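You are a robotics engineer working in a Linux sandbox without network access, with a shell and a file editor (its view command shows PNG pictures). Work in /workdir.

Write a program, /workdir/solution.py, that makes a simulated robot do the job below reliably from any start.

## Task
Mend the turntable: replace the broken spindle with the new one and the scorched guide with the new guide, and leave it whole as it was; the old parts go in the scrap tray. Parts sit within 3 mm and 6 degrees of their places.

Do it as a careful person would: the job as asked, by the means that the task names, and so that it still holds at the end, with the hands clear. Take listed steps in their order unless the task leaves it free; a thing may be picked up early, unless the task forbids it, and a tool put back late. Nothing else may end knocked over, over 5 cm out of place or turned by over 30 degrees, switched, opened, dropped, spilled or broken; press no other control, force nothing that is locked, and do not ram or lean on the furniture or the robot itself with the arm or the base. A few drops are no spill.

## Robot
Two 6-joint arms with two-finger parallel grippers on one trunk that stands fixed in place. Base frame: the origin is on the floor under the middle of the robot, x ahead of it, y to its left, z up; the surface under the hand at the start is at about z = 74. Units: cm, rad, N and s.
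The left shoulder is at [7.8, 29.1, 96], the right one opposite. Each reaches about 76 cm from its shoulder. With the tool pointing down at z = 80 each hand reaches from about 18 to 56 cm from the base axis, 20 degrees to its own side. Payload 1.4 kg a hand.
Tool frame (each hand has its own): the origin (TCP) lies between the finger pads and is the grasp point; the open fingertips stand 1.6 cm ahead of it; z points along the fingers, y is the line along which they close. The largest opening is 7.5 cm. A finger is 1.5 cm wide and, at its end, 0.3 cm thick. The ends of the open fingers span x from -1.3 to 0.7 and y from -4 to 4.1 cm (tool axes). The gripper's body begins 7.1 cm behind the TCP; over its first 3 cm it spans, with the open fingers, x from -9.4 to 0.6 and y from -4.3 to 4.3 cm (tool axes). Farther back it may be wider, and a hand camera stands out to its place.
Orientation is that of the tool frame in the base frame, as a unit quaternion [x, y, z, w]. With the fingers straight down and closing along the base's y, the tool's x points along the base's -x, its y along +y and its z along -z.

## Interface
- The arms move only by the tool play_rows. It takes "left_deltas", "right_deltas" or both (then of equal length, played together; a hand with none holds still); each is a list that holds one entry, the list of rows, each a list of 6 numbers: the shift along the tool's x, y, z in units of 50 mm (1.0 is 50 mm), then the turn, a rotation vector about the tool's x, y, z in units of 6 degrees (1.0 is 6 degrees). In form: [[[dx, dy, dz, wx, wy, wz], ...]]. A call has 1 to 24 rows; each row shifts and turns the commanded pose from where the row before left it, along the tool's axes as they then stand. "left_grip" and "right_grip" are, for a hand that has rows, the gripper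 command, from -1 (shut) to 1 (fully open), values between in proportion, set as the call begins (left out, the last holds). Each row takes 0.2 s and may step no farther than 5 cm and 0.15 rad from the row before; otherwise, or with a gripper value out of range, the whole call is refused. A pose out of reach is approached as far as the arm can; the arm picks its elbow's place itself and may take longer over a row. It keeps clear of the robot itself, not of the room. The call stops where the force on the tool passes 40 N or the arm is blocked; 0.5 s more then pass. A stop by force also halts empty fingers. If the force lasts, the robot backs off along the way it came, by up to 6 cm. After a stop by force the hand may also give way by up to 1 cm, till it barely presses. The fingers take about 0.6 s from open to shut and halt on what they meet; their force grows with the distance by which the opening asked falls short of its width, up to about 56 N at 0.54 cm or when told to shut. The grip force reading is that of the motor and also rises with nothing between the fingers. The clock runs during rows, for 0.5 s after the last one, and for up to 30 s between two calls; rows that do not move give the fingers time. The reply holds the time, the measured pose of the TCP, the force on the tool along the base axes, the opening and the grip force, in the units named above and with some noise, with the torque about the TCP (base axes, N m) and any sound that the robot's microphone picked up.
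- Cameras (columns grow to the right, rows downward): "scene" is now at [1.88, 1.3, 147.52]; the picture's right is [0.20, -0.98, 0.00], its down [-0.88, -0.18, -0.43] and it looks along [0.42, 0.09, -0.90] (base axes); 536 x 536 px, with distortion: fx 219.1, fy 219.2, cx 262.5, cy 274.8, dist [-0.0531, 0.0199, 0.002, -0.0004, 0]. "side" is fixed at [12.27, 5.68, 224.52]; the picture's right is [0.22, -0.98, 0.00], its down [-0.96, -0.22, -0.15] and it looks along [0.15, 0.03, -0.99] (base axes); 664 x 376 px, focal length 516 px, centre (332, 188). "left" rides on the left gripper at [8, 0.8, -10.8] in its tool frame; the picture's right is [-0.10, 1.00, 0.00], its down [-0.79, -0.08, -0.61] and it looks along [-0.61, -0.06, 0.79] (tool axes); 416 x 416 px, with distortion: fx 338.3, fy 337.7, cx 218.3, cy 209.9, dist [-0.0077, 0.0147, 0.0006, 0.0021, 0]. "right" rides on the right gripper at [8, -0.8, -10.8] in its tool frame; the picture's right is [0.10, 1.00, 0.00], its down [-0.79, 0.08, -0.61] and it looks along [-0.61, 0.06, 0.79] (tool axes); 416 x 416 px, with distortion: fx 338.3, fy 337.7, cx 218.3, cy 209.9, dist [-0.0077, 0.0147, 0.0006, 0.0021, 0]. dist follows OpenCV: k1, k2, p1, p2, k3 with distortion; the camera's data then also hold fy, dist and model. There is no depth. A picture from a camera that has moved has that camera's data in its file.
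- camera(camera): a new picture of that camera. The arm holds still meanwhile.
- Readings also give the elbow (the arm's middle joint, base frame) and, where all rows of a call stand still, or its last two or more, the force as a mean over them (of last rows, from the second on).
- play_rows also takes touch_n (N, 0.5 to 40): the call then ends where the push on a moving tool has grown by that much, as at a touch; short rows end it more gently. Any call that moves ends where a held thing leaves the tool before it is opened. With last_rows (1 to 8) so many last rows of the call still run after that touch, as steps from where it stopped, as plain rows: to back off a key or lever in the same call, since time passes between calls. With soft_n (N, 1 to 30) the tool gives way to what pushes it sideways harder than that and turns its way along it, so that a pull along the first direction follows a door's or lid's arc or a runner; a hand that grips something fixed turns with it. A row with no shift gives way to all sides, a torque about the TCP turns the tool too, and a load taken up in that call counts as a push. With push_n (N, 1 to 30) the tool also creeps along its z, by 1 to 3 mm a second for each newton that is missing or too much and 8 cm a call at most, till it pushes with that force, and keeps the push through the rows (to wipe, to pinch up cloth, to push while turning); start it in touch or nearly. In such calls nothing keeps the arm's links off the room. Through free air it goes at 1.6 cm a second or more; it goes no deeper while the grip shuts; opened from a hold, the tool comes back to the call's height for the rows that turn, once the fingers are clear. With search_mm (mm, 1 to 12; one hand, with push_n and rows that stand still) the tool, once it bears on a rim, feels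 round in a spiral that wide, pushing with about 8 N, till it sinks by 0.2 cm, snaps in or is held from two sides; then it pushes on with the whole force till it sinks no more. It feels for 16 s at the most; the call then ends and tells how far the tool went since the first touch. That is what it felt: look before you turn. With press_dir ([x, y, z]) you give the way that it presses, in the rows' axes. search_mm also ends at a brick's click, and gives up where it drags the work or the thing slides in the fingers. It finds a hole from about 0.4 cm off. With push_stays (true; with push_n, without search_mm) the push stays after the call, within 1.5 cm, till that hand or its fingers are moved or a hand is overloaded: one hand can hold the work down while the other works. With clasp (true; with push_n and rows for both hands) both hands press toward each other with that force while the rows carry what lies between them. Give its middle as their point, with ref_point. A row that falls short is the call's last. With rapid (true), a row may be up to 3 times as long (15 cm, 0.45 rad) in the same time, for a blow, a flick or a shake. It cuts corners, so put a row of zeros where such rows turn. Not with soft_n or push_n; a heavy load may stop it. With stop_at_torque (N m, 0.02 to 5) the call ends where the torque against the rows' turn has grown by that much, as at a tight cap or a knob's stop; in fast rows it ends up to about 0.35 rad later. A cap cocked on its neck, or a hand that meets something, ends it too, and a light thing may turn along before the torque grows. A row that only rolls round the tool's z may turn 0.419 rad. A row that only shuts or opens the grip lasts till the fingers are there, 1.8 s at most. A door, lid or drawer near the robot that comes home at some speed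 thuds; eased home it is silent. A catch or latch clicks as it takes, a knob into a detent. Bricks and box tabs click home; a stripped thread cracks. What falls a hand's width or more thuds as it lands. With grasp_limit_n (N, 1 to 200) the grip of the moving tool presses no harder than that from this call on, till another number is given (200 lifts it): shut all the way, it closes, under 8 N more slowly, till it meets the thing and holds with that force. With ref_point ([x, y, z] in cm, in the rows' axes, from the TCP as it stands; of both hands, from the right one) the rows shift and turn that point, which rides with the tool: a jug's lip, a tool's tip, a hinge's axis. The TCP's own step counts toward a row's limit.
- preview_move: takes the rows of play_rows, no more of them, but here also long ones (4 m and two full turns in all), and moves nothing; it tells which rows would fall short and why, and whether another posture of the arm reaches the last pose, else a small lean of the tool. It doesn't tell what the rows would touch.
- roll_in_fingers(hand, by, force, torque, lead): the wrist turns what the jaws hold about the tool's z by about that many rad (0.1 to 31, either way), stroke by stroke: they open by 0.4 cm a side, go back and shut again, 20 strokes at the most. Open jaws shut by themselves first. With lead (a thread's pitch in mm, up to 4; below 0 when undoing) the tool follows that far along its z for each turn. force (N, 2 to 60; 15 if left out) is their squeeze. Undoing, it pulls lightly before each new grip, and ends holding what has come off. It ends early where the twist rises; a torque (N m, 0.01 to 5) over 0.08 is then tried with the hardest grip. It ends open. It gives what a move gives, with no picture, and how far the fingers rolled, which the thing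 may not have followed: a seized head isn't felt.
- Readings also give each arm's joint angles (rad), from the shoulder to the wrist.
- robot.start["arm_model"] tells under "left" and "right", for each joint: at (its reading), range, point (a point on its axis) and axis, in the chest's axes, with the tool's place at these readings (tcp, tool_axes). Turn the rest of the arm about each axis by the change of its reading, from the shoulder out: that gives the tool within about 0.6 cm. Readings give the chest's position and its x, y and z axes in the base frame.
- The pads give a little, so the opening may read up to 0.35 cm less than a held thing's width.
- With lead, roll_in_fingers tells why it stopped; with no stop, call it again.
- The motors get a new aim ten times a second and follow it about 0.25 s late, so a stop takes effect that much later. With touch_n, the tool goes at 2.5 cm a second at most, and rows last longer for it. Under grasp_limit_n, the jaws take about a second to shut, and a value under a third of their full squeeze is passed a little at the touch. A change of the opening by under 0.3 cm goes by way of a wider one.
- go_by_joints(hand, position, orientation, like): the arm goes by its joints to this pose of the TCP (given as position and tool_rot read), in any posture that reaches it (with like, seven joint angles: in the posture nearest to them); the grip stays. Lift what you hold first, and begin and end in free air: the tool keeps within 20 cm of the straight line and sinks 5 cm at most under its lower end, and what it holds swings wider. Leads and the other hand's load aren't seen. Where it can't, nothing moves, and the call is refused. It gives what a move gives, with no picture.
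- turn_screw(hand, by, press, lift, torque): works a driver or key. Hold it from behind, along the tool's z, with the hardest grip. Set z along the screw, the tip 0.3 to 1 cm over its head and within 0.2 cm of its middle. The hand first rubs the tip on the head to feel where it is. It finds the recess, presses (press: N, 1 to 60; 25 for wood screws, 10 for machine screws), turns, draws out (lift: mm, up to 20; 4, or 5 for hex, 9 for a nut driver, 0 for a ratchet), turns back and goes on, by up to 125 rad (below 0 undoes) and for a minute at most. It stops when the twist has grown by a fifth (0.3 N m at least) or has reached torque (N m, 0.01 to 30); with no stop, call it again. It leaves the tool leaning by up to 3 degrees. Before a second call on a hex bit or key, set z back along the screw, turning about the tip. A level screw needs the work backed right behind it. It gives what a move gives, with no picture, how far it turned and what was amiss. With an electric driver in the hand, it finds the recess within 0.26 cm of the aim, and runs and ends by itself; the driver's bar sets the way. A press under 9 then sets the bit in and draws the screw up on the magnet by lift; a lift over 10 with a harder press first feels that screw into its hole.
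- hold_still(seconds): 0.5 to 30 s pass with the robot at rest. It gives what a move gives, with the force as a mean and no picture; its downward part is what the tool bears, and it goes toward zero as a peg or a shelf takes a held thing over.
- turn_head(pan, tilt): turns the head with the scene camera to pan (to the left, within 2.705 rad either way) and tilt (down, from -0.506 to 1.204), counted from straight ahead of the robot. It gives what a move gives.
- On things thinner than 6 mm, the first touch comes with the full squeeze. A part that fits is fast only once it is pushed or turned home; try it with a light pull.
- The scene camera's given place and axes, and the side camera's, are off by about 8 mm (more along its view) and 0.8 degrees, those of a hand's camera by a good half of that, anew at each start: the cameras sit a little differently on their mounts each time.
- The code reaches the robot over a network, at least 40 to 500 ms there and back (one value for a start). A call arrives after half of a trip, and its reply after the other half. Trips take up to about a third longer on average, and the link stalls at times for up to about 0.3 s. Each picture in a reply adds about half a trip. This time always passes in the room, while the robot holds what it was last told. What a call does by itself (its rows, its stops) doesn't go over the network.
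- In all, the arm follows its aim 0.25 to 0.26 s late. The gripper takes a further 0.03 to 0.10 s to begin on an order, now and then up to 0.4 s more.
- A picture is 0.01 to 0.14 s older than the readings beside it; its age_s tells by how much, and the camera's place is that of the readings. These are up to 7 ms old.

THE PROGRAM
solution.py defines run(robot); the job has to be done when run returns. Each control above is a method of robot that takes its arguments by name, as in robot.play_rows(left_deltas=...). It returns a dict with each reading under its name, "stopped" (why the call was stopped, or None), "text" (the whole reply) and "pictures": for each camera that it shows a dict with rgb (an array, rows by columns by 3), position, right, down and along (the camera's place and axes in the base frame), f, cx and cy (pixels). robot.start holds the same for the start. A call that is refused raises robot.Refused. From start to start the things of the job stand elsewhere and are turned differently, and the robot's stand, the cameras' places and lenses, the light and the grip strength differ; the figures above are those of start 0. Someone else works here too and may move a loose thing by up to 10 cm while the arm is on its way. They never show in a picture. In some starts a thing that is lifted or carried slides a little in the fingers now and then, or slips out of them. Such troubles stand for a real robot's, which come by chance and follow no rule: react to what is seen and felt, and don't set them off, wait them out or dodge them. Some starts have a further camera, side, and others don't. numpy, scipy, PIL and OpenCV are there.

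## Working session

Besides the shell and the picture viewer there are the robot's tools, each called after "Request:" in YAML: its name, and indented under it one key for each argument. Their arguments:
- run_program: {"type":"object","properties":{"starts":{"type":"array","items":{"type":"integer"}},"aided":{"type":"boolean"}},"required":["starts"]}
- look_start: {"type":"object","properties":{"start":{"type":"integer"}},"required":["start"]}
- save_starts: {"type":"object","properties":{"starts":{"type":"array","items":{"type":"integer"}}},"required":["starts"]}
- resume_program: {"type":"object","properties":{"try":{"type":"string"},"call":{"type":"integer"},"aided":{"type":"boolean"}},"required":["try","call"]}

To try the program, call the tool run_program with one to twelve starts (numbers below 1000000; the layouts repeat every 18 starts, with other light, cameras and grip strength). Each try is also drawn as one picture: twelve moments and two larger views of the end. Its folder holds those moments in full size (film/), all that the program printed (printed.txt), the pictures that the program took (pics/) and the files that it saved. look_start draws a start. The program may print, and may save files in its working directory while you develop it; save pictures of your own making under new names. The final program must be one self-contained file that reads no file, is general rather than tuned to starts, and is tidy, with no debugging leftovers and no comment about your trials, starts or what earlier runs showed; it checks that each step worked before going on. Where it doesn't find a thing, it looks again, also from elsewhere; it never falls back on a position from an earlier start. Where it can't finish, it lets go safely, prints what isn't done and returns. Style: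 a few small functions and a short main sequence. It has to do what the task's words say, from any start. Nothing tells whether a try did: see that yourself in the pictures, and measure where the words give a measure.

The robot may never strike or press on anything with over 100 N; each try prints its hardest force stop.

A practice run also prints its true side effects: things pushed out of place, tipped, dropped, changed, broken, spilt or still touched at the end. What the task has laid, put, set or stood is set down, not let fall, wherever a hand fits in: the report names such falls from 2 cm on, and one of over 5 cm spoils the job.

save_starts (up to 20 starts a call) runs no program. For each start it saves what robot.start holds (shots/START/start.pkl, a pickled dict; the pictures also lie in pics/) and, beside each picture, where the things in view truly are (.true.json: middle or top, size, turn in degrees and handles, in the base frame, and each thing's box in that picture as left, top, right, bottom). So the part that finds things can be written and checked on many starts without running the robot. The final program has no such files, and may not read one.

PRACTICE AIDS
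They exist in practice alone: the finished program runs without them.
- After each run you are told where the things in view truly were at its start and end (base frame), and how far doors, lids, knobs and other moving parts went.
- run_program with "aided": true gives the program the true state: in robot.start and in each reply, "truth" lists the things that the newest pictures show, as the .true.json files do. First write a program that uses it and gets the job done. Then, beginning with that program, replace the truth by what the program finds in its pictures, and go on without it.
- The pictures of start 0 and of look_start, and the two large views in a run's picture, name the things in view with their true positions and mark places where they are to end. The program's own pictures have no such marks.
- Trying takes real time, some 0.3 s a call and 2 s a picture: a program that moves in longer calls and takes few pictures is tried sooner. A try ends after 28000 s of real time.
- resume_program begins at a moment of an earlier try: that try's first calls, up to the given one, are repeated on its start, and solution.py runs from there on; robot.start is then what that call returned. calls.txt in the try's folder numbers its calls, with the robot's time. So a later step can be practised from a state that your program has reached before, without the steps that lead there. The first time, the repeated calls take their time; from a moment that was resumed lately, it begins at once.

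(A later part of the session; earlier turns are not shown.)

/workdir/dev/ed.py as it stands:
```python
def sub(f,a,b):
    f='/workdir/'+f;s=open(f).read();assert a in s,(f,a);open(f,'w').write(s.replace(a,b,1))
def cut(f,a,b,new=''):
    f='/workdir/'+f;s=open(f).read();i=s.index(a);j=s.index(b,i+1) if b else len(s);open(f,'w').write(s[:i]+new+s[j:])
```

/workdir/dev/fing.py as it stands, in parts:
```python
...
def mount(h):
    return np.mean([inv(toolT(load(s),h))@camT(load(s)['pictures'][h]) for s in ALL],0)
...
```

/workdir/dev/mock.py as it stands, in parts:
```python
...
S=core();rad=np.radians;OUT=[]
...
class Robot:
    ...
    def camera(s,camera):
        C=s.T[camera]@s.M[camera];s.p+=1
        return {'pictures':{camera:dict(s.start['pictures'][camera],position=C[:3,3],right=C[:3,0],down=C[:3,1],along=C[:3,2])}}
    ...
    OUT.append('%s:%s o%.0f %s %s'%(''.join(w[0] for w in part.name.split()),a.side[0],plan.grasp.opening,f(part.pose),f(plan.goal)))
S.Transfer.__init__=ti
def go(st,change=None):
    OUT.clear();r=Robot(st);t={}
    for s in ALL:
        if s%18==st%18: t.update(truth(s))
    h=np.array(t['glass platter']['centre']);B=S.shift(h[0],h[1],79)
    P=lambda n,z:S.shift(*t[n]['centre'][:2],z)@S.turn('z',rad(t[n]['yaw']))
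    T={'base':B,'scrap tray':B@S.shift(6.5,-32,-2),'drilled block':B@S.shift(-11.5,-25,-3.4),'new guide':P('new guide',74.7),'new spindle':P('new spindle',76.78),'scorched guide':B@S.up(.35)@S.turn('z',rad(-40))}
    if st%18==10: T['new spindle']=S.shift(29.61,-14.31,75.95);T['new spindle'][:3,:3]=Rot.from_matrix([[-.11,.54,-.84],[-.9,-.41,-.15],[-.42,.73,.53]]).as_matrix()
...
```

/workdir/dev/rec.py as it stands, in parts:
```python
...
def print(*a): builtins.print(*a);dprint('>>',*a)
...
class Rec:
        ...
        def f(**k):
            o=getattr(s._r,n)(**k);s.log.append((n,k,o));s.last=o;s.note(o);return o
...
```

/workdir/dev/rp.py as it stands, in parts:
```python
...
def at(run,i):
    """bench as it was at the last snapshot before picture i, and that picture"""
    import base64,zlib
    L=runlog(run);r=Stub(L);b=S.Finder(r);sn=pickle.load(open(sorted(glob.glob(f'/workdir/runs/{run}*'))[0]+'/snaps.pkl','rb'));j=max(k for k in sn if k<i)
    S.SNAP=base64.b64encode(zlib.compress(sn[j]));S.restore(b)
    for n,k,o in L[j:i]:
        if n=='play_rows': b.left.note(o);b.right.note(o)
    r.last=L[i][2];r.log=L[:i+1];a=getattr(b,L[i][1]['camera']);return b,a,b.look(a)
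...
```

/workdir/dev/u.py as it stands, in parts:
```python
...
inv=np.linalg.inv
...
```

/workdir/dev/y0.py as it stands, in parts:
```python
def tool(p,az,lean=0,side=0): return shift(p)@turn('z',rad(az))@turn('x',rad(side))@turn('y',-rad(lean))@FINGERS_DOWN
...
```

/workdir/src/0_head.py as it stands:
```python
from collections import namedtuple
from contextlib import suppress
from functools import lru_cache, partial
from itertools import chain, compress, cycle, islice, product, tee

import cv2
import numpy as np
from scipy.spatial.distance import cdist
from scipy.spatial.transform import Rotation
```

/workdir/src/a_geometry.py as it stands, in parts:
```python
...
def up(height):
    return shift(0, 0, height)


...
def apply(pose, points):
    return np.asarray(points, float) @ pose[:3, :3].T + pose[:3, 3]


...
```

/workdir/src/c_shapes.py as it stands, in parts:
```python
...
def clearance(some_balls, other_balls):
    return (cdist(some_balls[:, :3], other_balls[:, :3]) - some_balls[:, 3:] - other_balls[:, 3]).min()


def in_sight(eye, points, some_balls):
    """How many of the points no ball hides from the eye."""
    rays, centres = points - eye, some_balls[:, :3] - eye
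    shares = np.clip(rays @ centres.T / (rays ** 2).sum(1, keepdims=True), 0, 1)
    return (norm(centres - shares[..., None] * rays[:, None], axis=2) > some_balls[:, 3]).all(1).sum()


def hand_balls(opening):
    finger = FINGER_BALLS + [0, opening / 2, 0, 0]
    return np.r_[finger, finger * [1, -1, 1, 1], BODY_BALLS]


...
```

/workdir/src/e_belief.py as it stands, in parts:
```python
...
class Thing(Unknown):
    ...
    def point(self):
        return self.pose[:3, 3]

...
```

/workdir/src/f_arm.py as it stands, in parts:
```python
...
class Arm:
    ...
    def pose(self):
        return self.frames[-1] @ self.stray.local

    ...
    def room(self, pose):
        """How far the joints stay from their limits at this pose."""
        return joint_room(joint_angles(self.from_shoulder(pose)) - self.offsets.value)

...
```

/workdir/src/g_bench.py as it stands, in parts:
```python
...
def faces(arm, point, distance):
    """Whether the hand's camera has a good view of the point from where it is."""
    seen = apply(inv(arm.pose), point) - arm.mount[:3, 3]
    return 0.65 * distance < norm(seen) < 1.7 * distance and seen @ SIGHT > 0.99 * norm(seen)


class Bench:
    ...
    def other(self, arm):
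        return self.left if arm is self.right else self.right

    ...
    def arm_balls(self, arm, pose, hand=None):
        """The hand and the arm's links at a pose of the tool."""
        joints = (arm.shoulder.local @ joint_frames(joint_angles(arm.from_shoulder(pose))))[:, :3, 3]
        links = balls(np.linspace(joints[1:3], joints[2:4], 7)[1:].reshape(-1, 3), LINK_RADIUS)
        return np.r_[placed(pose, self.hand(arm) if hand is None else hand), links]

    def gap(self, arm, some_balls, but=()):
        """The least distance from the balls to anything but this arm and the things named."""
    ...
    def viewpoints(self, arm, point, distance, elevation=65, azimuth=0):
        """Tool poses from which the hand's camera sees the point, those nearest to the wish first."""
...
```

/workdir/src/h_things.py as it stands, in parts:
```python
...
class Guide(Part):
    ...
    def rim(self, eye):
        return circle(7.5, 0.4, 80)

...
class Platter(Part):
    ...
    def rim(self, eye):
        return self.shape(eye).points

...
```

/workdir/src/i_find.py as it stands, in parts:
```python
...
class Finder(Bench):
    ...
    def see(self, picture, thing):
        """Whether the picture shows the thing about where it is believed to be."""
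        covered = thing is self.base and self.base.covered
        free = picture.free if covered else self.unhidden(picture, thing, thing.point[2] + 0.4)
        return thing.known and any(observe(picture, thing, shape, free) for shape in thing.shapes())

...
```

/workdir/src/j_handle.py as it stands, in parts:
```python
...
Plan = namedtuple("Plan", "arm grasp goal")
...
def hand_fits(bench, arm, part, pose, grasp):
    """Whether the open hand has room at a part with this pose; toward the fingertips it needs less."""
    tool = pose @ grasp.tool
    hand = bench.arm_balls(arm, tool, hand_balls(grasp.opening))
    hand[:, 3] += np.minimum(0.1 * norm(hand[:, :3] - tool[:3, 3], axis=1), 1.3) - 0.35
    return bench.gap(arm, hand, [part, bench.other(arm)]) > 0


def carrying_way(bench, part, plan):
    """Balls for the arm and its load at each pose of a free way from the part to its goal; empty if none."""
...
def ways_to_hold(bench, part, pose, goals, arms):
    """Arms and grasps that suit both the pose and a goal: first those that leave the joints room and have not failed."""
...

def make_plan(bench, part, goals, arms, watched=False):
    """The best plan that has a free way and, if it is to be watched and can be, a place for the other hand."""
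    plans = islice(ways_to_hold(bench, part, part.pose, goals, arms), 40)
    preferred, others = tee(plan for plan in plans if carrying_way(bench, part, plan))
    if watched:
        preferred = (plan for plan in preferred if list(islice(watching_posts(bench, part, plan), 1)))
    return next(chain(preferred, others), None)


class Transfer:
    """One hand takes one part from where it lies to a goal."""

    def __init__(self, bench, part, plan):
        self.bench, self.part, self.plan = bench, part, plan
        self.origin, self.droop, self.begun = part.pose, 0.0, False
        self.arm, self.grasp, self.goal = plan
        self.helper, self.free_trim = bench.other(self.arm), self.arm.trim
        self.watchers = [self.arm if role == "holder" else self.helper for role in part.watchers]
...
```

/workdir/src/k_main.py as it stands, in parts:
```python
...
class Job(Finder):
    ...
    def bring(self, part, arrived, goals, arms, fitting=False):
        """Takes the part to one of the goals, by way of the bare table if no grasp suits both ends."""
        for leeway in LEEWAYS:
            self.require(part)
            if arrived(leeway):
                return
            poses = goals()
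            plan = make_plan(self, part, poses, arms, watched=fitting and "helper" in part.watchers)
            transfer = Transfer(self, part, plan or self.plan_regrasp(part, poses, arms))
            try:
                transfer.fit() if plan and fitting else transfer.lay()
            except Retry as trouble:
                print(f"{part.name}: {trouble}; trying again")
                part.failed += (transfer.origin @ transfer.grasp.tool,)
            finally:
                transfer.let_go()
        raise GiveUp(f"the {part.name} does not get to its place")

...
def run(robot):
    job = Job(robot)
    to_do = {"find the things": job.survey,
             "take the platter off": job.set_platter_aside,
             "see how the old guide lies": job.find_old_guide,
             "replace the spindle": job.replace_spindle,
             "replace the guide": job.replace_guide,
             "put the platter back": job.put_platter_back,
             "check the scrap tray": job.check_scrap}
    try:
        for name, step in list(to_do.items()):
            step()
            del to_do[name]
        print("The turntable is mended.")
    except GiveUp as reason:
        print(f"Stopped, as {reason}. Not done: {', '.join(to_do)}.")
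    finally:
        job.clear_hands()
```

Request:
run_program:
  starts: [10,17,1,6,7,9]
  aided: true

```text
start 10: the program ran to its end; ended at 700 s after 380 calls; force stops 0; side effects: none; picture: runs/040_start10/film.png
truly, at the start (base frame, cm): new guide middle [46.1, 42.0, 74.7], turned -66.0 degrees; glass platter middle [48.0, 13.0, 81.1], turned -90.0 degrees; new spindle middle [31.5, -14.1, 75.2], turned -95.0 degrees; scrap top [54.5, -19.0, 74.4], turned -90.0 degrees; drilled block middle [36.2, -15.4, 74.8], turned -92.0 degrees; first new guide wheel middle [49.4, 34.7, 74.7], turned to 0.0 degrees (shut 0.0, open 360.0); scrap tray middle [54.5, -19.0, 75.5], turned -90.0 degrees
truly, at the end (base frame, cm): new guide middle [48.0, 12.9, 79.2], turned -40.0 degrees; glass platter middle [48.0, 13.0, 81.1], turned -90.0 degrees; new spindle middle [48.0, 12.8, 79.0], turned -90.0 degrees; broken spindle middle [55.3, -19.2, 75.8], turned -100.0 degrees; scorched guide middle [55.3, -18.8, 75.1], turned -46.0 degrees; scrap top [54.5, -19.0, 74.4], turned -90.0 degrees; third scorched guide wheel middle [47.5, -20.7, 75.1], turned to 10.5 degrees (shut 0.0, open 360.0); drilled block middle [36.2, -15.4, 74.8], turned -92.0 degrees; scrap tray middle [54.5, -19.0, 75.5], turned -90.0 degrees; first scorched guide wheel middle [60.9, -24.5, 75.1], turned to -28.0 degrees (shut 0.0, open 360.0)
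truly, parts that move: first new guide wheel turns from 0 (shut) to 360 (open) degrees: 0 at the start, 0 to 2.5 on the way, 2.5 at the end; third new guide wheel turns from 0 (shut) to 360 (open) degrees: -0 at the start, -0 to -0 on the way, 0 at the end; second new guide wheel turns from 0 (shut) to 360 (open) degrees: -0 at the start, -0.6 to -0 on the way, -0.2 at the end; third scorched guide wheel turns from 0 (shut) to 360 (open) degrees: 13.4 at the start, 10.5 to 13.4 on the way, 10.5 at the end; first scorched guide wheel turns from 0 (shut) to 360 (open) degrees: -32.4 at the start, -32.4 to -28 on the way, -28 at the end; second scorched guide wheel turns from 0 (shut) to 360 (open) degrees: 0.2 at the start, -0.3 to 3.3 on the way, -0.3 at the end

start 17: the program ran to its end; ended at 765 s after 392 calls; force stops 0; side effects: none; picture: runs/040_start17/film.png
truly, at the start (base frame, cm): new guide middle [36.5, 46.1, 74.7], turned -64.0 degrees; glass platter middle [43.0, 13.0, 81.1], turned -90.0 degrees; new spindle middle [29.5, -10.4, 75.4], turned -122.0 degrees; scorched guide middle [43.0, 13.0, 79.2], turned -40.0 degrees; scrap top [49.5, -19.0, 74.4], turned -90.0 degrees; drilled block middle [28.6, -14.9, 74.8], turned -85.0 degrees; first new guide wheel middle [39.9, 38.9, 74.7], turned to -0.0 degrees (shut 0.0, open 360.0); scrap tray middle [49.5, -19.0, 75.5], turned -90.0 degrees
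truly, at the end (base frame, cm): new guide middle [43.1, 12.9, 79.2], turned -40.0 degrees; glass platter middle [42.8, 13.1, 81.1], turned -90.0 degrees; new spindle middle [43.0, 12.8, 79.0], turned -90.0 degrees; broken spindle middle [50.4, -18.9, 75.8], turned -90.0 degrees; scorched guide middle [50.1, -18.8, 75.1], turned -45.0 degrees; scrap top [49.5, -19.0, 74.4], turned -90.0 degrees; third scorched guide wheel middle [42.4, -20.8, 75.1], turned to -1.6 degrees (shut 0.0, open 360.0); drilled block middle [28.6, -14.9, 74.8], turned -85.0 degrees; scrap tray middle [49.5, -19.0, 75.5], turned -90.0 degrees; first scorched guide wheel middle [55.7, -24.5, 75.1], turned to -1.6 degrees (shut 0.0, open 360.0)
truly, parts that move: first new guide wheel turns from 0 (shut) to 360 (open) degrees: -0 at the start, -0.7 to 0.3 on the way, 0.3 at the end; third new guide wheel turns from 0 (shut) to 360 (open) degrees: -0 at the start, -1.8 to -0 on the way, -1.8 at the end; second new guide wheel turns from 0 (shut) to 360 (open) degrees: -0 at the start, -0 to 1.2 on the way, 1.1 at the end; third scorched guide wheel turns from 0 (shut) to 360 (open) degrees: -0.8 at the start, -1.6 to -0.8 on the way, -1.6 at the end; first scorched guide wheel turns from 0 (shut) to 360 (open) degrees: -1.6 at the start, -1.6 to -1.6 on the way, -1.6 at the end; second scorched guide wheel turns from 0 (shut) to 360 (open) degrees: 5 at the start, 5 to 6.6 on the way, 5.9 at the end

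start 1: the program ran to its end; ended at 1357 s after 627 calls; force stops 0; side effects: none; picture: runs/040_start1/film.png
truly, at the start (base frame, cm): new guide middle [35.4, 44.6, 74.7], turned -94.0 degrees; glass platter middle [38.0, 13.0, 81.1], turned -90.0 degrees; new spindle middle [25.9, -21.1, 75.4], turned -16.0 degrees; scorched guide middle [38.0, 13.0, 79.2], turned -40.0 degrees; scrap top [44.5, -19.0, 74.4], turned -90.0 degrees; drilled block middle [26.5, -12.0, 74.8], turned -90.0 degrees; first new guide wheel middle [34.8, 36.7, 74.7], turned to -0.0 degrees (shut 0.0, open 360.0); scrap tray middle [44.5, -19.0, 75.5], turned -90.0 degrees; second new guide wheel middle [42.6, 48.1, 74.7], turned to -0.0 degrees (shut 0.0, open 360.0)
truly, at the end (base frame, cm): new guide middle [38.0, 13.0, 79.2], turned -40.0 degrees; glass platter middle [43.1, 69.4, 75.2], turned -86.0 degrees; new spindle middle [38.0, 12.8, 79.0], turned -89.0 degrees; broken spindle middle [44.7, -19.1, 75.8], turned -90.0 degrees; scorched guide middle [44.8, -19.1, 75.1], turned -45.0 degrees; scrap top [44.5, -19.0, 74.4], turned -90.0 degrees; third scorched guide wheel middle [37.1, -21.2, 75.1], turned to -0.8 degrees (shut 0.0, open 360.0); first scorched guide wheel middle [50.5, -24.8, 75.1], turned to 5.2 degrees (shut 0.0, open 360.0); scrap tray middle [44.5, -19.0, 75.5], turned -90.0 degrees; drilled block middle [26.5, -12.0, 74.8], turned -90.0 degrees
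truly, parts that move: first new guide wheel turns from 0 (shut) to 360 (open) degrees: -0 at the start, -0 to 2 on the way, 2 at the end; second new guide wheel turns from 0 (shut) to 360 (open) degrees: -0 at the start, -1.7 to -0 on the way, -1.7 at the end; third new guide wheel turns from 0 (shut) to 360 (open) degrees: -0 at the start, -0 to 0.4 on the way, 0.4 at the end; third scorched guide wheel turns from 0 (shut) to 360 (open) degrees: -0 at the start, -1.7 to -0 on the way, -0.8 at the end; second scorched guide wheel turns from 0 (shut) to 360 (open) degrees: 2 at the start, -2.4 to 2 on the way, -2.4 at the end; first scorched guide wheel turns from 0 (shut) to 360 (open) degrees: -1.3 at the start, -1.3 to 5.7 on the way, 5.2 at the end
glass platter: it is not to be seen in the fingers; trying again
glass platter: it is not to be seen in the fingers; trying again
glass platter: it is not to be seen in the fingers; trying again
glass platter: it is not to be seen in the fingers; trying again
glass platter: it is not to be seen in the fingers; trying again
glass platter: it is not to be seen in the fingers; trying again
glass platter: it is not to be seen in the fingers; trying again
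glass platter: it is not to be seen in the fingers; trying again
glass platter: it is not to be seen in the fingers; trying again
glass platter: it is not to be seen in the fingers; trying again
EXC GiveUp('the glass platter does not get to its place')

start 6: the program ran to its end; ended at 1672 s after 828 calls; force stops 0; side effects: none; picture: runs/040_start6/film.png
truly, at the start (base frame, cm): new guide middle [44.3, 31.7, 74.7], turned -80.0 degrees; glass platter middle [43.0, -2.0, 81.1], turned -90.0 degrees; new spindle middle [24.8, -23.4, 75.4], turned 97.0 degrees; scrap top [49.5, -34.0, 74.4], turned -90.0 degrees; drilled block middle [31.5, -27.0, 74.8], turned -90.0 degrees; first new guide wheel middle [45.7, 23.8, 74.7], turned to 0.0 degrees (shut 0.0, open 360.0); scrap tray middle [49.5, -34.0, 75.5], turned -90.0 degrees
truly, at the end (base frame, cm): new guide middle [43.0, -1.9, 79.2], turned -40.0 degrees; glass platter middle [43.0, -1.9, 81.1], turned -90.0 degrees; new spindle middle [43.0, -2.2, 79.0], turned -90.0 degrees; broken spindle middle [50.4, -34.1, 75.8], turned -92.0 degrees; scorched guide middle [50.0, -33.8, 75.1], turned -29.0 degrees; scrap top [49.5, -34.0, 74.4], turned -90.0 degrees; third scorched guide wheel middle [43.2, -37.9, 75.1], turned to -17.4 degrees (shut 0.0, open 360.0); drilled block middle [31.5, -27.0, 74.8], turned -90.0 degrees; scrap tray middle [49.5, -34.0, 75.5], turned -90.0 degrees; second scorched guide wheel middle [49.9, -25.8, 75.1], turned to -37.8 degrees (shut 0.0, open 360.0); first scorched guide wheel middle [57.0, -37.7, 75.1], turned to -2.0 degrees (shut 0.0, open 360.0)
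truly, parts that move: first new guide wheel turns from 0 (shut) to 360 (open) degrees: 0 at the start, -7 to 7.4 on the way, -6.7 at the end; third new guide wheel turns from 0 (shut) to 360 (open) degrees: -0 at the start, -0 to 21 on the way, 21 at the end; second new guide wheel turns from 0 (shut) to 360 (open) degrees: -0 at the start, -58.7 to 0.9 on the way, -58.7 at the end; third scorched guide wheel turns from 0 (shut) to 360 (open) degrees: -24.8 at the start, -25 to -17.4 on the way, -17.4 at the end; first scorched guide wheel turns from 0 (shut) to 360 (open) degrees: 0.3 at the start, -2 to 0.4 on the way, -2 at the end; second scorched guide wheel turns from 0 (shut) to 360 (open) degrees: 1.3 at the start, -40.5 to 1.3 on the way, -37.8 at the end
new spindle: it is not between the fingers; trying again
new spindle: it is not between the fingers; trying again

start 7: the program ran to its end; ended at 955 s after 468 calls; force stops 0; side effects: none; picture: runs/040_start7/film.png
truly, at the start (base frame, cm): new guide middle [43.3, 41.2, 74.7], turned -71.0 degrees; glass platter middle [43.0, 13.0, 81.1], turned -90.0 degrees; new spindle middle [33.7, -23.4, 75.4], turned 0.0 degrees; scrap top [49.5, -19.0, 74.4], turned -90.0 degrees; drilled block middle [31.5, -12.0, 74.8], turned -90.0 degrees; first new guide wheel middle [45.9, 33.7, 74.7], turned to -0.0 degrees (shut 0.0, open 360.0); third new guide wheel middle [35.4, 42.8, 74.7], turned to -0.0 degrees (shut 0.0, open 360.0); scrap tray middle [49.5, -19.0, 75.5], turned -90.0 degrees; second new guide wheel middle [48.5, 47.3, 74.7], turned to -0.0 degrees (shut 0.0, open 360.0)
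truly, at the end (base frame, cm): new guide middle [42.8, 13.1, 79.2], turned -41.0 degrees; glass platter middle [43.0, 13.1, 81.1], turned -90.0 degrees; new spindle middle [43.0, 12.8, 79.0], turned -90.0 degrees; broken spindle middle [50.2, -19.1, 75.8], turned -90.0 degrees; scorched guide middle [50.1, -18.9, 75.1], turned -46.0 degrees; scrap top [49.5, -19.0, 74.4], turned -90.0 degrees; third scorched guide wheel middle [42.3, -20.9, 75.1], turned to -1.8 degrees (shut 0.0, open 360.0); scrap tray middle [49.5, -19.0, 75.5], turned -90.0 degrees; first scorched guide wheel middle [55.7, -24.7, 75.1], turned to 6.7 degrees (shut 0.0, open 360.0); drilled block middle [31.5, -12.0, 74.8], turned -90.0 degrees
truly, parts that move: first new guide wheel turns from 0 (shut) to 360 (open) degrees: -0 at the start, -0 to 15.5 on the way, 15.5 at the end; third new guide wheel turns from 0 (shut) to 360 (open) degrees: -0 at the start, -0 to 8.8 on the way, 8.8 at the end; second new guide wheel turns from 0 (shut) to 360 (open) degrees: -0 at the start, -9.4 to -0 on the way, -9.1 at the end; third scorched guide wheel turns from 0 (shut) to 360 (open) degrees: -0.9 at the start, -1.8 to -0.9 on the way, -1.8 at the end; first scorched guide wheel turns from 0 (shut) to 360 (open) degrees: 5 at the start, 5 to 6.7 on the way, 6.7 at the end; second scorched guide wheel turns from 0 (shut) to 360 (open) degrees: -4.4 at the start, -4.4 to -1.8 on the way, -1.8 at the end

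start 9: the program ran to its end; ended at 1567 s after 804 calls; force stops 0; side effects: none; picture: runs/040_start9/film.png
truly, at the start (base frame, cm): new guide middle [44.1, 22.2, 74.7], turned -64.0 degrees; glass platter middle [43.0, -7.0, 81.1], turned -90.0 degrees; new spindle middle [31.1, -40.5, 75.4], turned -85.0 degrees; scrap top [49.5, -39.0, 74.4], turned -90.0 degrees; drilled block middle [31.5, -32.0, 74.8], turned -90.0 degrees; third new guide wheel middle [36.1, 22.7, 74.7], turned to -0.0 degrees (shut 0.0, open 360.0); scrap tray middle [49.5, -39.0, 75.5], turned -90.0 degrees; second new guide wheel middle [48.6, 28.8, 74.7], turned to -0.0 degrees (shut 0.0, open 360.0)
truly, at the end (base frame, cm): new guide middle [42.9, -7.4, 79.2], turned -40.0 degrees; glass platter middle [54.8, 21.6, 75.2], turned -45.0 degrees; new spindle middle [43.0, -7.2, 79.0], turned -90.0 degrees; broken spindle middle [50.4, -39.1, 75.8], turned -92.0 degrees; scorched guide middle [50.1, -38.8, 75.1], turned -45.0 degrees; scrap top [49.5, -39.0, 74.4], turned -90.0 degrees; third new guide wheel middle [35.4, -10.1, 79.2], turned to -18.1 degrees (shut 0.0, open 360.0); first new guide wheel middle [49.0, -12.6, 79.2], turned to 385.6 degrees (shut 0.0, open 360.0); third scorched guide wheel middle [42.4, -40.9, 75.1], turned to 3.0 degrees (shut 0.0, open 360.0); drilled block middle [31.5, -32.0, 74.8], turned -90.0 degrees; scrap tray middle [49.5, -39.0, 75.5], turned -90.0 degrees; second scorched guide wheel middle [52.1, -31.1, 75.1], turned to -12.8 degrees (shut 0.0, open 360.0); first scorched guide wheel middle [55.8, -44.4, 75.1], turned to -0.1 degrees (shut 0.0, open 360.0); leaflet middle [74.0, -11.8, 87.3], turned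 -89.0 degrees
truly, parts that move: third new guide wheel turns from 0 (shut) to 360 (open) degrees: -0 at the start, -44.4 to 0.5 on the way, -18.1 at the end; second new guide wheel turns from 0 (shut) to 360 (open) degrees: -0 at the start, -0.3 to 134.2 on the way, 51.1 at the end; first new guide wheel turns from 0 (shut) to 360 (open) degrees: -0 at the start, -0.4 to 385.6 on the way, 385.6 at the end; third scorched guide wheel turns from 0 (shut) to 360 (open) degrees: 0.4 at the start, 0.4 to 3 on the way, 3 at the end; second scorched guide wheel turns from 0 (shut) to 360 (open) degrees: -9.5 at the start, -12.8 to -9.5 on the way, -12.8 at the end; first scorched guide wheel turns from 0 (shut) to 360 (open) degrees: -0.1 at the start, -0.1 to -0.1 on the way, -0.1 at the end
glass platter: it is not between the fingers; trying again
glass platter: it is not between the fingers; trying again
glass platter: it is not between the fingers; trying again
glass platter: it is not between the fingers; trying again
glass platter: it is not between the fingers; trying again
glass platter: it is not between the fingers; trying again
glass platter: it is not between the fingers; trying again
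glass platter: it is not between the fingers; trying again
glass platter: it is not between the fingers; trying again
glass platter: it is not between the fingers; trying again
glass platter: it is not between the fingers; trying again
glass platter: it is not between the fingers; trying again
glass platter: it is not between the fingers; trying again
glass platter: it is not between the fingers; trying again
glass platter: it is not between the fingers; trying again
glass platter: it is not between the fingers; trying again
glass platter: it is not between the fingers; trying again
EXC GiveUp('the glass platter does not get to its place')
```

```bash
cd /workdir; for s in 1 9 6 7; do echo $s $(grep "=====" runs/040_start$s/dbg.txt | awk '{printf "%s ", $3}'); done; awk '/===== put_platter_back/{f=1} f' runs/040_start1/dbg.txt | uniq | head -24 | cut -c1-170; awk '/===== put_platter_back/{f=1} f' runs/040_start1/dbg.txt | grep -E "^#.* (r to|l to .*86\.)" | cut -c1-50 | grep -v "32. -42" | tr '\n' ' '
```

```text
1 0 42 74 77 203 281
9 0 40 68 71 135 213
6 0 39 70 73 244 328 817 827
7 0 40 75 78 185 266 457 467
===== put_platter_back 281
#282 t501 r to [ 32. -42.  97.] err [ 0.19 -0.14  0.08] [-0.7  0.3  0.5] trim 13 Fz 0.2 w 1.92   
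#283 t504 l to [36.9 59.1 95.2] err [0.15 0.05 0.25] [ 0.  -0.  -0.3] trim 19 Fz -0.6 w 1.89   
   pic 285 l glass platter OK 1.00/75 chi 0 [42.64 65.69 76.12] yaw 2.7 tilt 1.8  TRUE [42.9, 65.8, 75.2] -90.0 0
#287 t519 l to [35.  53.7 80.3] err [-0.63 -0.06 -0.23] [-0.3  0.2  0.6] trim 11 Fz -0.9 w 2.4   
#288 t521 l to [36.1 54.5 78. ] err [-0.13 -0.1   0.14] [-0.  -0.4 -0.3] trim 8 Fz 0.9 w 2.4   
#289 t523 l to [36.1 54.5 78. ] err [-0.2  -0.2   0.01] [-0.3  0.3 -0.3] trim 9 Fz 0.0 w 2.4   
#290 t524 l to [36.1 54.5 78. ] err [ 0.12 -0.16  0.1 ] [ 0.  -0.2 -0.4] trim 9 Fz 0.7 w 2.4   
#291 t526 l to [36.8 55.1 76.4] err [-0.01 -0.28 -0.  ] [-0.  -0.2 -0.3] trim 7 Fz -0.2 w 2.4   
#292 t528 l to [36.8 55.1 76.4] err [-0.26 -0.22 -0.07] [-0.3  0.3  0. ] trim 7 Fz -1.5 w 2.4   
#293 t530 l to [36.8 55.1 76.4] err [-0.07 -0.09  0.04] [ 0.  -0.3  0. ] trim 6 Fz 0.4 w 2.4   
#295 t536 l to [36.7 55.1 79. ] err [ 0.07 -0.18 -0.13] [-0.1  0.5 -0.6] trim 7 Fz -6.7 w 0.42   
#296 t538 l to [36.7 55.1 80.7] err [ 0.05 -0.04 -0.1 ] [-0.2  0.6 -0.2] trim 12 Fz -5.1 w 0.42   
#299 t551 l to [31.2  2.2 86.5] err [ 0.46 -0.21 -0.05] [-0.5 -0.5  0. ] trim 8 Fz -5.3 w 0.42   
   pic 301 r new spindle NO 0.00/0 chi 0 [37.46 12.58 80.63] yaw -89.4 tilt 1.1 rel [0.01 0.04 1.62] TRUE [38.0, 12.8, 79.0] -89.0 0
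   pic 301 r glass platter NO 0.00/0 chi 0 [37.9  12.33 86.4 ] yaw 0.0 tilt 0.7 rel [ 0.46 -0.2   7.38] TRUE [38.7, 13.0, 84.8] -92.0 1
   pic 303 r new spindle NO 0.00/0 chi 0 [37.46 12.58 80.63] yaw -89.4 tilt 1.1 rel [0.01 0.04 1.62] TRUE [38.0, 12.8, 79.0] -89.0 0
   pic 303 r glass platter NO 0.00/0 chi 0 [37.9  12.33 86.4 ] yaw 0.0 tilt 0.7 rel [ 0.46 -0.2   7.38] TRUE [38.7, 13.0, 84.8] -92.0 1
   pic 305 r new spindle NO 0.00/0 chi 0 [37.46 12.58 80.63] yaw -89.4 tilt 1.1 rel [0.01 0.04 1.62] TRUE [38.0, 12.8, 79.0] -89.0 0
   pic 305 r glass platter NO 0.00/0 chi 0 [37.9  12.33 86.4 ] yaw 0.0 tilt 0.7 rel [ 0.46 -0.2   7.38] TRUE [38.7, 12.9, 84.8] -92.0 1
   pic 307 r new spindle NO 0.00/0 chi 0 [37.46 12.58 80.63] yaw -89.4 tilt 1.1 rel [0.01 0.04 1.62] TRUE [38.0, 12.8, 79.0] -89.0 0
   pic 307 r glass platter NO 0.00/0 chi 0 [37.9  12.33 86.4 ] yaw 0.0 tilt 0.7 rel [ 0.46 -0.2   7.38] TRUE [38.7, 12.9, 84.8] -92.0 1
   pic 309 r new spindle NO 0.00/0 chi 0 [37.46 12.58 80.63] yaw -89.4 tilt 1.1 rel [0.01 0.04 1.62] TRUE [38.0, 12.8, 79.0] -89.0 0
   pic 309 r glass platter NO 0.00/0 chi 0 [37.9  12.33 86.4 ] yaw 0.0 tilt 0.7 rel [ 0.46 -0.2   7.38] TRUE [38.7, 12.9, 84.8] -92.0 1
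#299 t551 l to [31.2  2.2 86.5] err [ 0.46 -0.21 - #335 t637 l to [31.3  2.2 86.5] err [ 0.36 -0.   - #368 t721 l to [31.3  2.1 86.5] err [0.1  0.19 0.1 #401 t803 l to [31.3  2.1 86.5] err [ 0.3   0.06 - #434 t888 l to [31.4  2.1 86.4] err [ 0.24 -0.25   #467 t973 l to [31.4  2.1 86.4] err [ 0.31 -0.33   #500 t1057 l to [31.3  2.2 86.3] err [ 0.05 -0.51  #537 t1143 l to [35.2  0.5 86.5] err [ 0.27 -0.2   #572 t1230 l to [35.4  0.6 86.5] err [-0.07  0.05  #607 t1319 l to [31.4  2.  86.5] err [-0.03 -0.3   
```

```bash
cd /workdir/dev; cat > t.py <<'E'
from rp import *
S.dprint=lambda *a:0
b,a,p=at('040_start1',285);b.see(p,b.platter);part=b.platter
goal=b.base.pose@S.PLATTER_SEAT
for arm in (b.left,b.right):
  helper=b.other(arm);point=b.base.point+S.UP
  V=list(b.viewpoints(helper,point,38,62));print(arm.side,len(V))
  for gi,g in enumerate(part.grasps):
    r=arm.room(goal@g.tool)
    if r>.12 and S.hand_fits(b,arm,part,goal,g):
        holder=b.arm_balls(arm,goal@g.tool,S.hand_balls(0));h2=b.arm_balls(arm,S.up(7)@goal@g.tool,S.hand_balls(0))
        way=S.carrying_way(b,part,S.Plan(arm,g,goal)) if arm.room(part.pose@g.tool)>.12 else []
        R=[]
        for v in V:
            eye=S.apply(v,helper.mount[:3,3]);E=S.apply(goal,part.rim(S.apply(inv(goal),eye)));B=b.arm_balls(helper,v)
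            R.append((S.in_sight(eye,E,holder)*S.in_sight(eye,point[None],holder),S.clearance(B,np.r_[holder,h2]),S.clearance(B,np.concatenate(way)) if way else -9))
        R=np.array(R);f=lambda m:int(R[m,0].max()) if m.any() else -1
        print(gi//6*20,gi%6,'room %.2f %.2f'%(r,arm.room(part.pose@g.tool)),f(R[:,0]>0),'end',f(R[:,1]>4),f(R[:,1]>2.5),'way',f(R[:,2]>4),f(R[:,2]>2.5))
E
python t.py
```

```text
left 160
60 4 room 0.58 -0.36 107 end 107 107 way -1 -1
60 5 room 0.89 -0.36 107 end 107 107 way -1 -1
80 3 room 0.62 -0.36 107 end 107 107 way -1 -1
80 4 room 0.93 -0.36 107 end 107 107 way -1 -1
80 5 room 0.87 -0.36 107 end 107 107 way -1 -1
100 3 room 0.95 -0.36 107 end 107 107 way -1 -1
100 4 room 0.73 -0.36 107 end 107 107 way -1 -1
100 5 room 0.50 -0.36 107 end 107 107 way -1 -1
120 3 room 0.59 -0.36 107 end 107 107 way -1 -1
120 4 room 0.39 -0.36 107 end 107 107 way -1 -1
240 0 room 0.32 0.93 104 end 0 0 way 0 0
240 1 room 0.63 0.79 104 end 0 18 way 0 18
260 1 room 0.25 1.07 106 end 0 0 way 0 0
260 2 room 0.54 0.86 106 end 0 0 way 0 0
right 266
240 0 room 0.74 -0.37 140 end 140 140 way -1 -1
240 1 room 0.65 -0.37 140 end 140 140 way -1 -1
240 3 room 0.46 -0.37 140 end 140 140 way -1 -1
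240 4 room 0.35 -0.37 140 end 140 140 way -1 -1
240 5 room 0.22 -0.37 140 end 140 140 way -1 -1
260 0 room 1.12 -0.37 140 end 140 140 way -1 -1
260 1 room 0.99 -0.37 140 end 140 140 way -1 -1
260 2 room 0.84 -0.37 140 end 140 140 way -1 -1
280 0 room 0.79 -0.37 140 end 140 140 way -1 -1
280 1 room 1.10 -0.37 140 end 140 140 way -1 -1
280 2 room 1.09 -0.37 140 end 140 140 way -1 -1
300 1 room 0.54 -0.37 140 end 140 140 way -1 -1
300 2 room 0.93 -0.37 140 end 140 140 way -1 -1
```

```bash
cd /workdir/dev; cat > e.py <<'E'
from ed import *
cut('src/j_handle.py','def make_plan','class Transfer','''def make_plan(bench, part, goals, arms):
    plans = islice(ways_to_hold(bench, part, part.pose, goals, arms), 30)
    return next((plan for plan in plans if carrying_way(bench, part, plan)), None)


''')
sub('src/0_head.py',', tee','')
sub('src/k_main.py',', watched=fitting and "helper" in part.watchers','')
sub('src/j_handle.py','''    return bench.gap(arm, hand, [part, bench.other(arm)]) > 0
''','''    blocks_view = "holder" not in part.watchers and arm.outward * (tool[1, 3] - bench.base.point[1]) < -3
    return not blocks_view and bench.gap(arm, hand, [part, bench.other(arm)]) > 0
''')
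sub('dev/mock.py','S.Transfer.__init__=ti\n','''S.Transfer.__init__=ti
_ph=S.Transfer.post_helper
def ph(self):
    _ph(self);h=self.helper;p=self.part
    if h in self.watchers:
        eye=h.camera.point;OUT[-1]+=' v%d'%(S.faces(h,self.bench.base.point,p.distance+4)*S.in_sight(eye,S.apply(self.goal,p.rim(S.apply(inv(self.goal),eye))),self.bench.arm_balls(self.arm,self.goal@self.grasp.tool,S.hand_balls(0))))
S.Transfer.post_helper=ph
''')
E
python e.py; python mock.py | sed 's/| bs:.*| ng/| ng/; s/The turntable is //' 
```

```text
1 31s calls 178 pics 62 rows 1442 | gp:l o2 0.53/38 0.58/38 | ng:l o2 0.93/12 0.91/12 v80 | gp:l o2 0.58/38 0.53/38 v103 |    >> mended.
2 12s calls 199 pics 68 rows 1487 | gp:l o2 0.68/32 0.80/32 | ng:l o2 1.06/12 0.74/12 v80 | gp:l o2 0.80/32 0.68/32 v99 | gp:l o2 0.74/32 0.74/32 v102 |    >> mended.
3 12s calls 199 pics 68 rows 1504 | gp:l o2 0.50/32 0.76/32 | ng:l o2 0.52/12 0.56/12 v79 | gp:l o2 0.76/32 0.50/32 v100 | gp:l o2 0.95/32 0.95/32 v103 |    >> mended.
4 10s calls 175 pics 62 rows 1288 | gp:l o2 0.93/32 1.00/32 | ng:l o2 1.02/24 0.63/24 v63 | gp:l o2 1.00/32 0.93/32 v100 |    >> mended.
5 12s calls 198 pics 68 rows 1458 | gp:l o2 0.92/32 0.99/32 | ng:l o2 0.62/12 0.89/12 v79 | gp:l o2 0.99/32 0.92/32 v106 | gp:l o2 0.88/32 0.88/32 v106 |    >> mended.
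6 11s calls 179 pics 62 rows 1395 | gp:l o2 0.72/32 0.97/32 | ng:l o2 0.99/12 0.76/12 v78 | gp:l o2 0.97/32 0.72/32 v101 |    >> mended.
7 12s calls 184 pics 62 rows 1478 | gp:l o2 0.61/32 0.70/32 | ng:l o2 0.53/12 0.82/12 v79 | gp:l o2 0.71/32 0.61/32 v103 |    >> mended.
8 12s calls 179 pics 62 rows 1427 | gp:l o2 0.65/32 0.49/32 | ng:l o2 1.09/12 0.74/12 v79 | gp:l o2 0.49/32 0.65/32 v104 |    >> mended.
9 10s calls 176 pics 62 rows 1311 | gp:l o2 0.82/32 0.99/32 | ng:l o2 1.10/12 0.64/12 v74 | gp:l o2 0.99/32 0.82/32 v99 |    >> mended.
10 27s calls 233 pics 78 rows 1706 | gp:l o2 0.56/32 0.51/32 | ng:l o2 0.83/12 0.87/12 v80 | gp:l o2 0.51/32 0.56/32 v101 | gp:l o2 0.65/32 0.65/32 v103 |    >> mended.
11 11s calls 178 pics 62 rows 1372 | gp:l o2 0.61/32 0.75/32 | ng:l o2 0.52/12 0.78/12 v79 | gp:l o2 0.74/32 0.61/32 v102 |    >> mended.
12 10s calls 175 pics 62 rows 1304 | gp:l o2 0.93/32 0.96/32 | ng:l o2 0.97/24 0.63/24 v63 | gp:l o2 0.96/32 0.93/32 v100 |    >> mended.
13 11s calls 181 pics 62 rows 1412 | gp:l o2 0.61/32 0.53/32 | ng:l o2 0.63/12 0.72/12 v79 | gp:l o2 0.53/32 0.61/32 v102 |    >> mended.
14 12s calls 182 pics 62 rows 1446 | gp:l o2 0.50/32 0.88/32 | ng:l o2 0.52/12 0.66/12 v79 | gp:l o2 0.88/32 0.50/32 v100 |    >> mended.
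15 11s calls 179 pics 62 rows 1400 | gp:l o2 0.68/32 0.84/32 | ng:l o2 0.74/12 0.74/12 v80 | gp:l o2 0.84/32 0.68/32 v99 |    >> mended.
16 12s calls 181 pics 62 rows 1444 | gp:l o2 0.76/32 0.67/32 | ng:l o2 1.06/12 0.91/12 v80 | gp:l o2 0.67/32 0.76/32 v103 |    >> mended.
17 41s calls 181 pics 62 rows 1458 | gp:l o2 0.61/32 0.80/32 | ng:l o2 1.04/12 0.96/12 v80 | gp:l o2 0.80/32 0.61/32 v103 |    >> mended.
18 11s calls 181 pics 62 rows 1417 | gp:l o2 0.72/32 0.54/32 | ng:l o2 0.93/12 0.98/12 v80 | gp:l o2 0.54/32 0.72/32 v102 |    >> mended.
```

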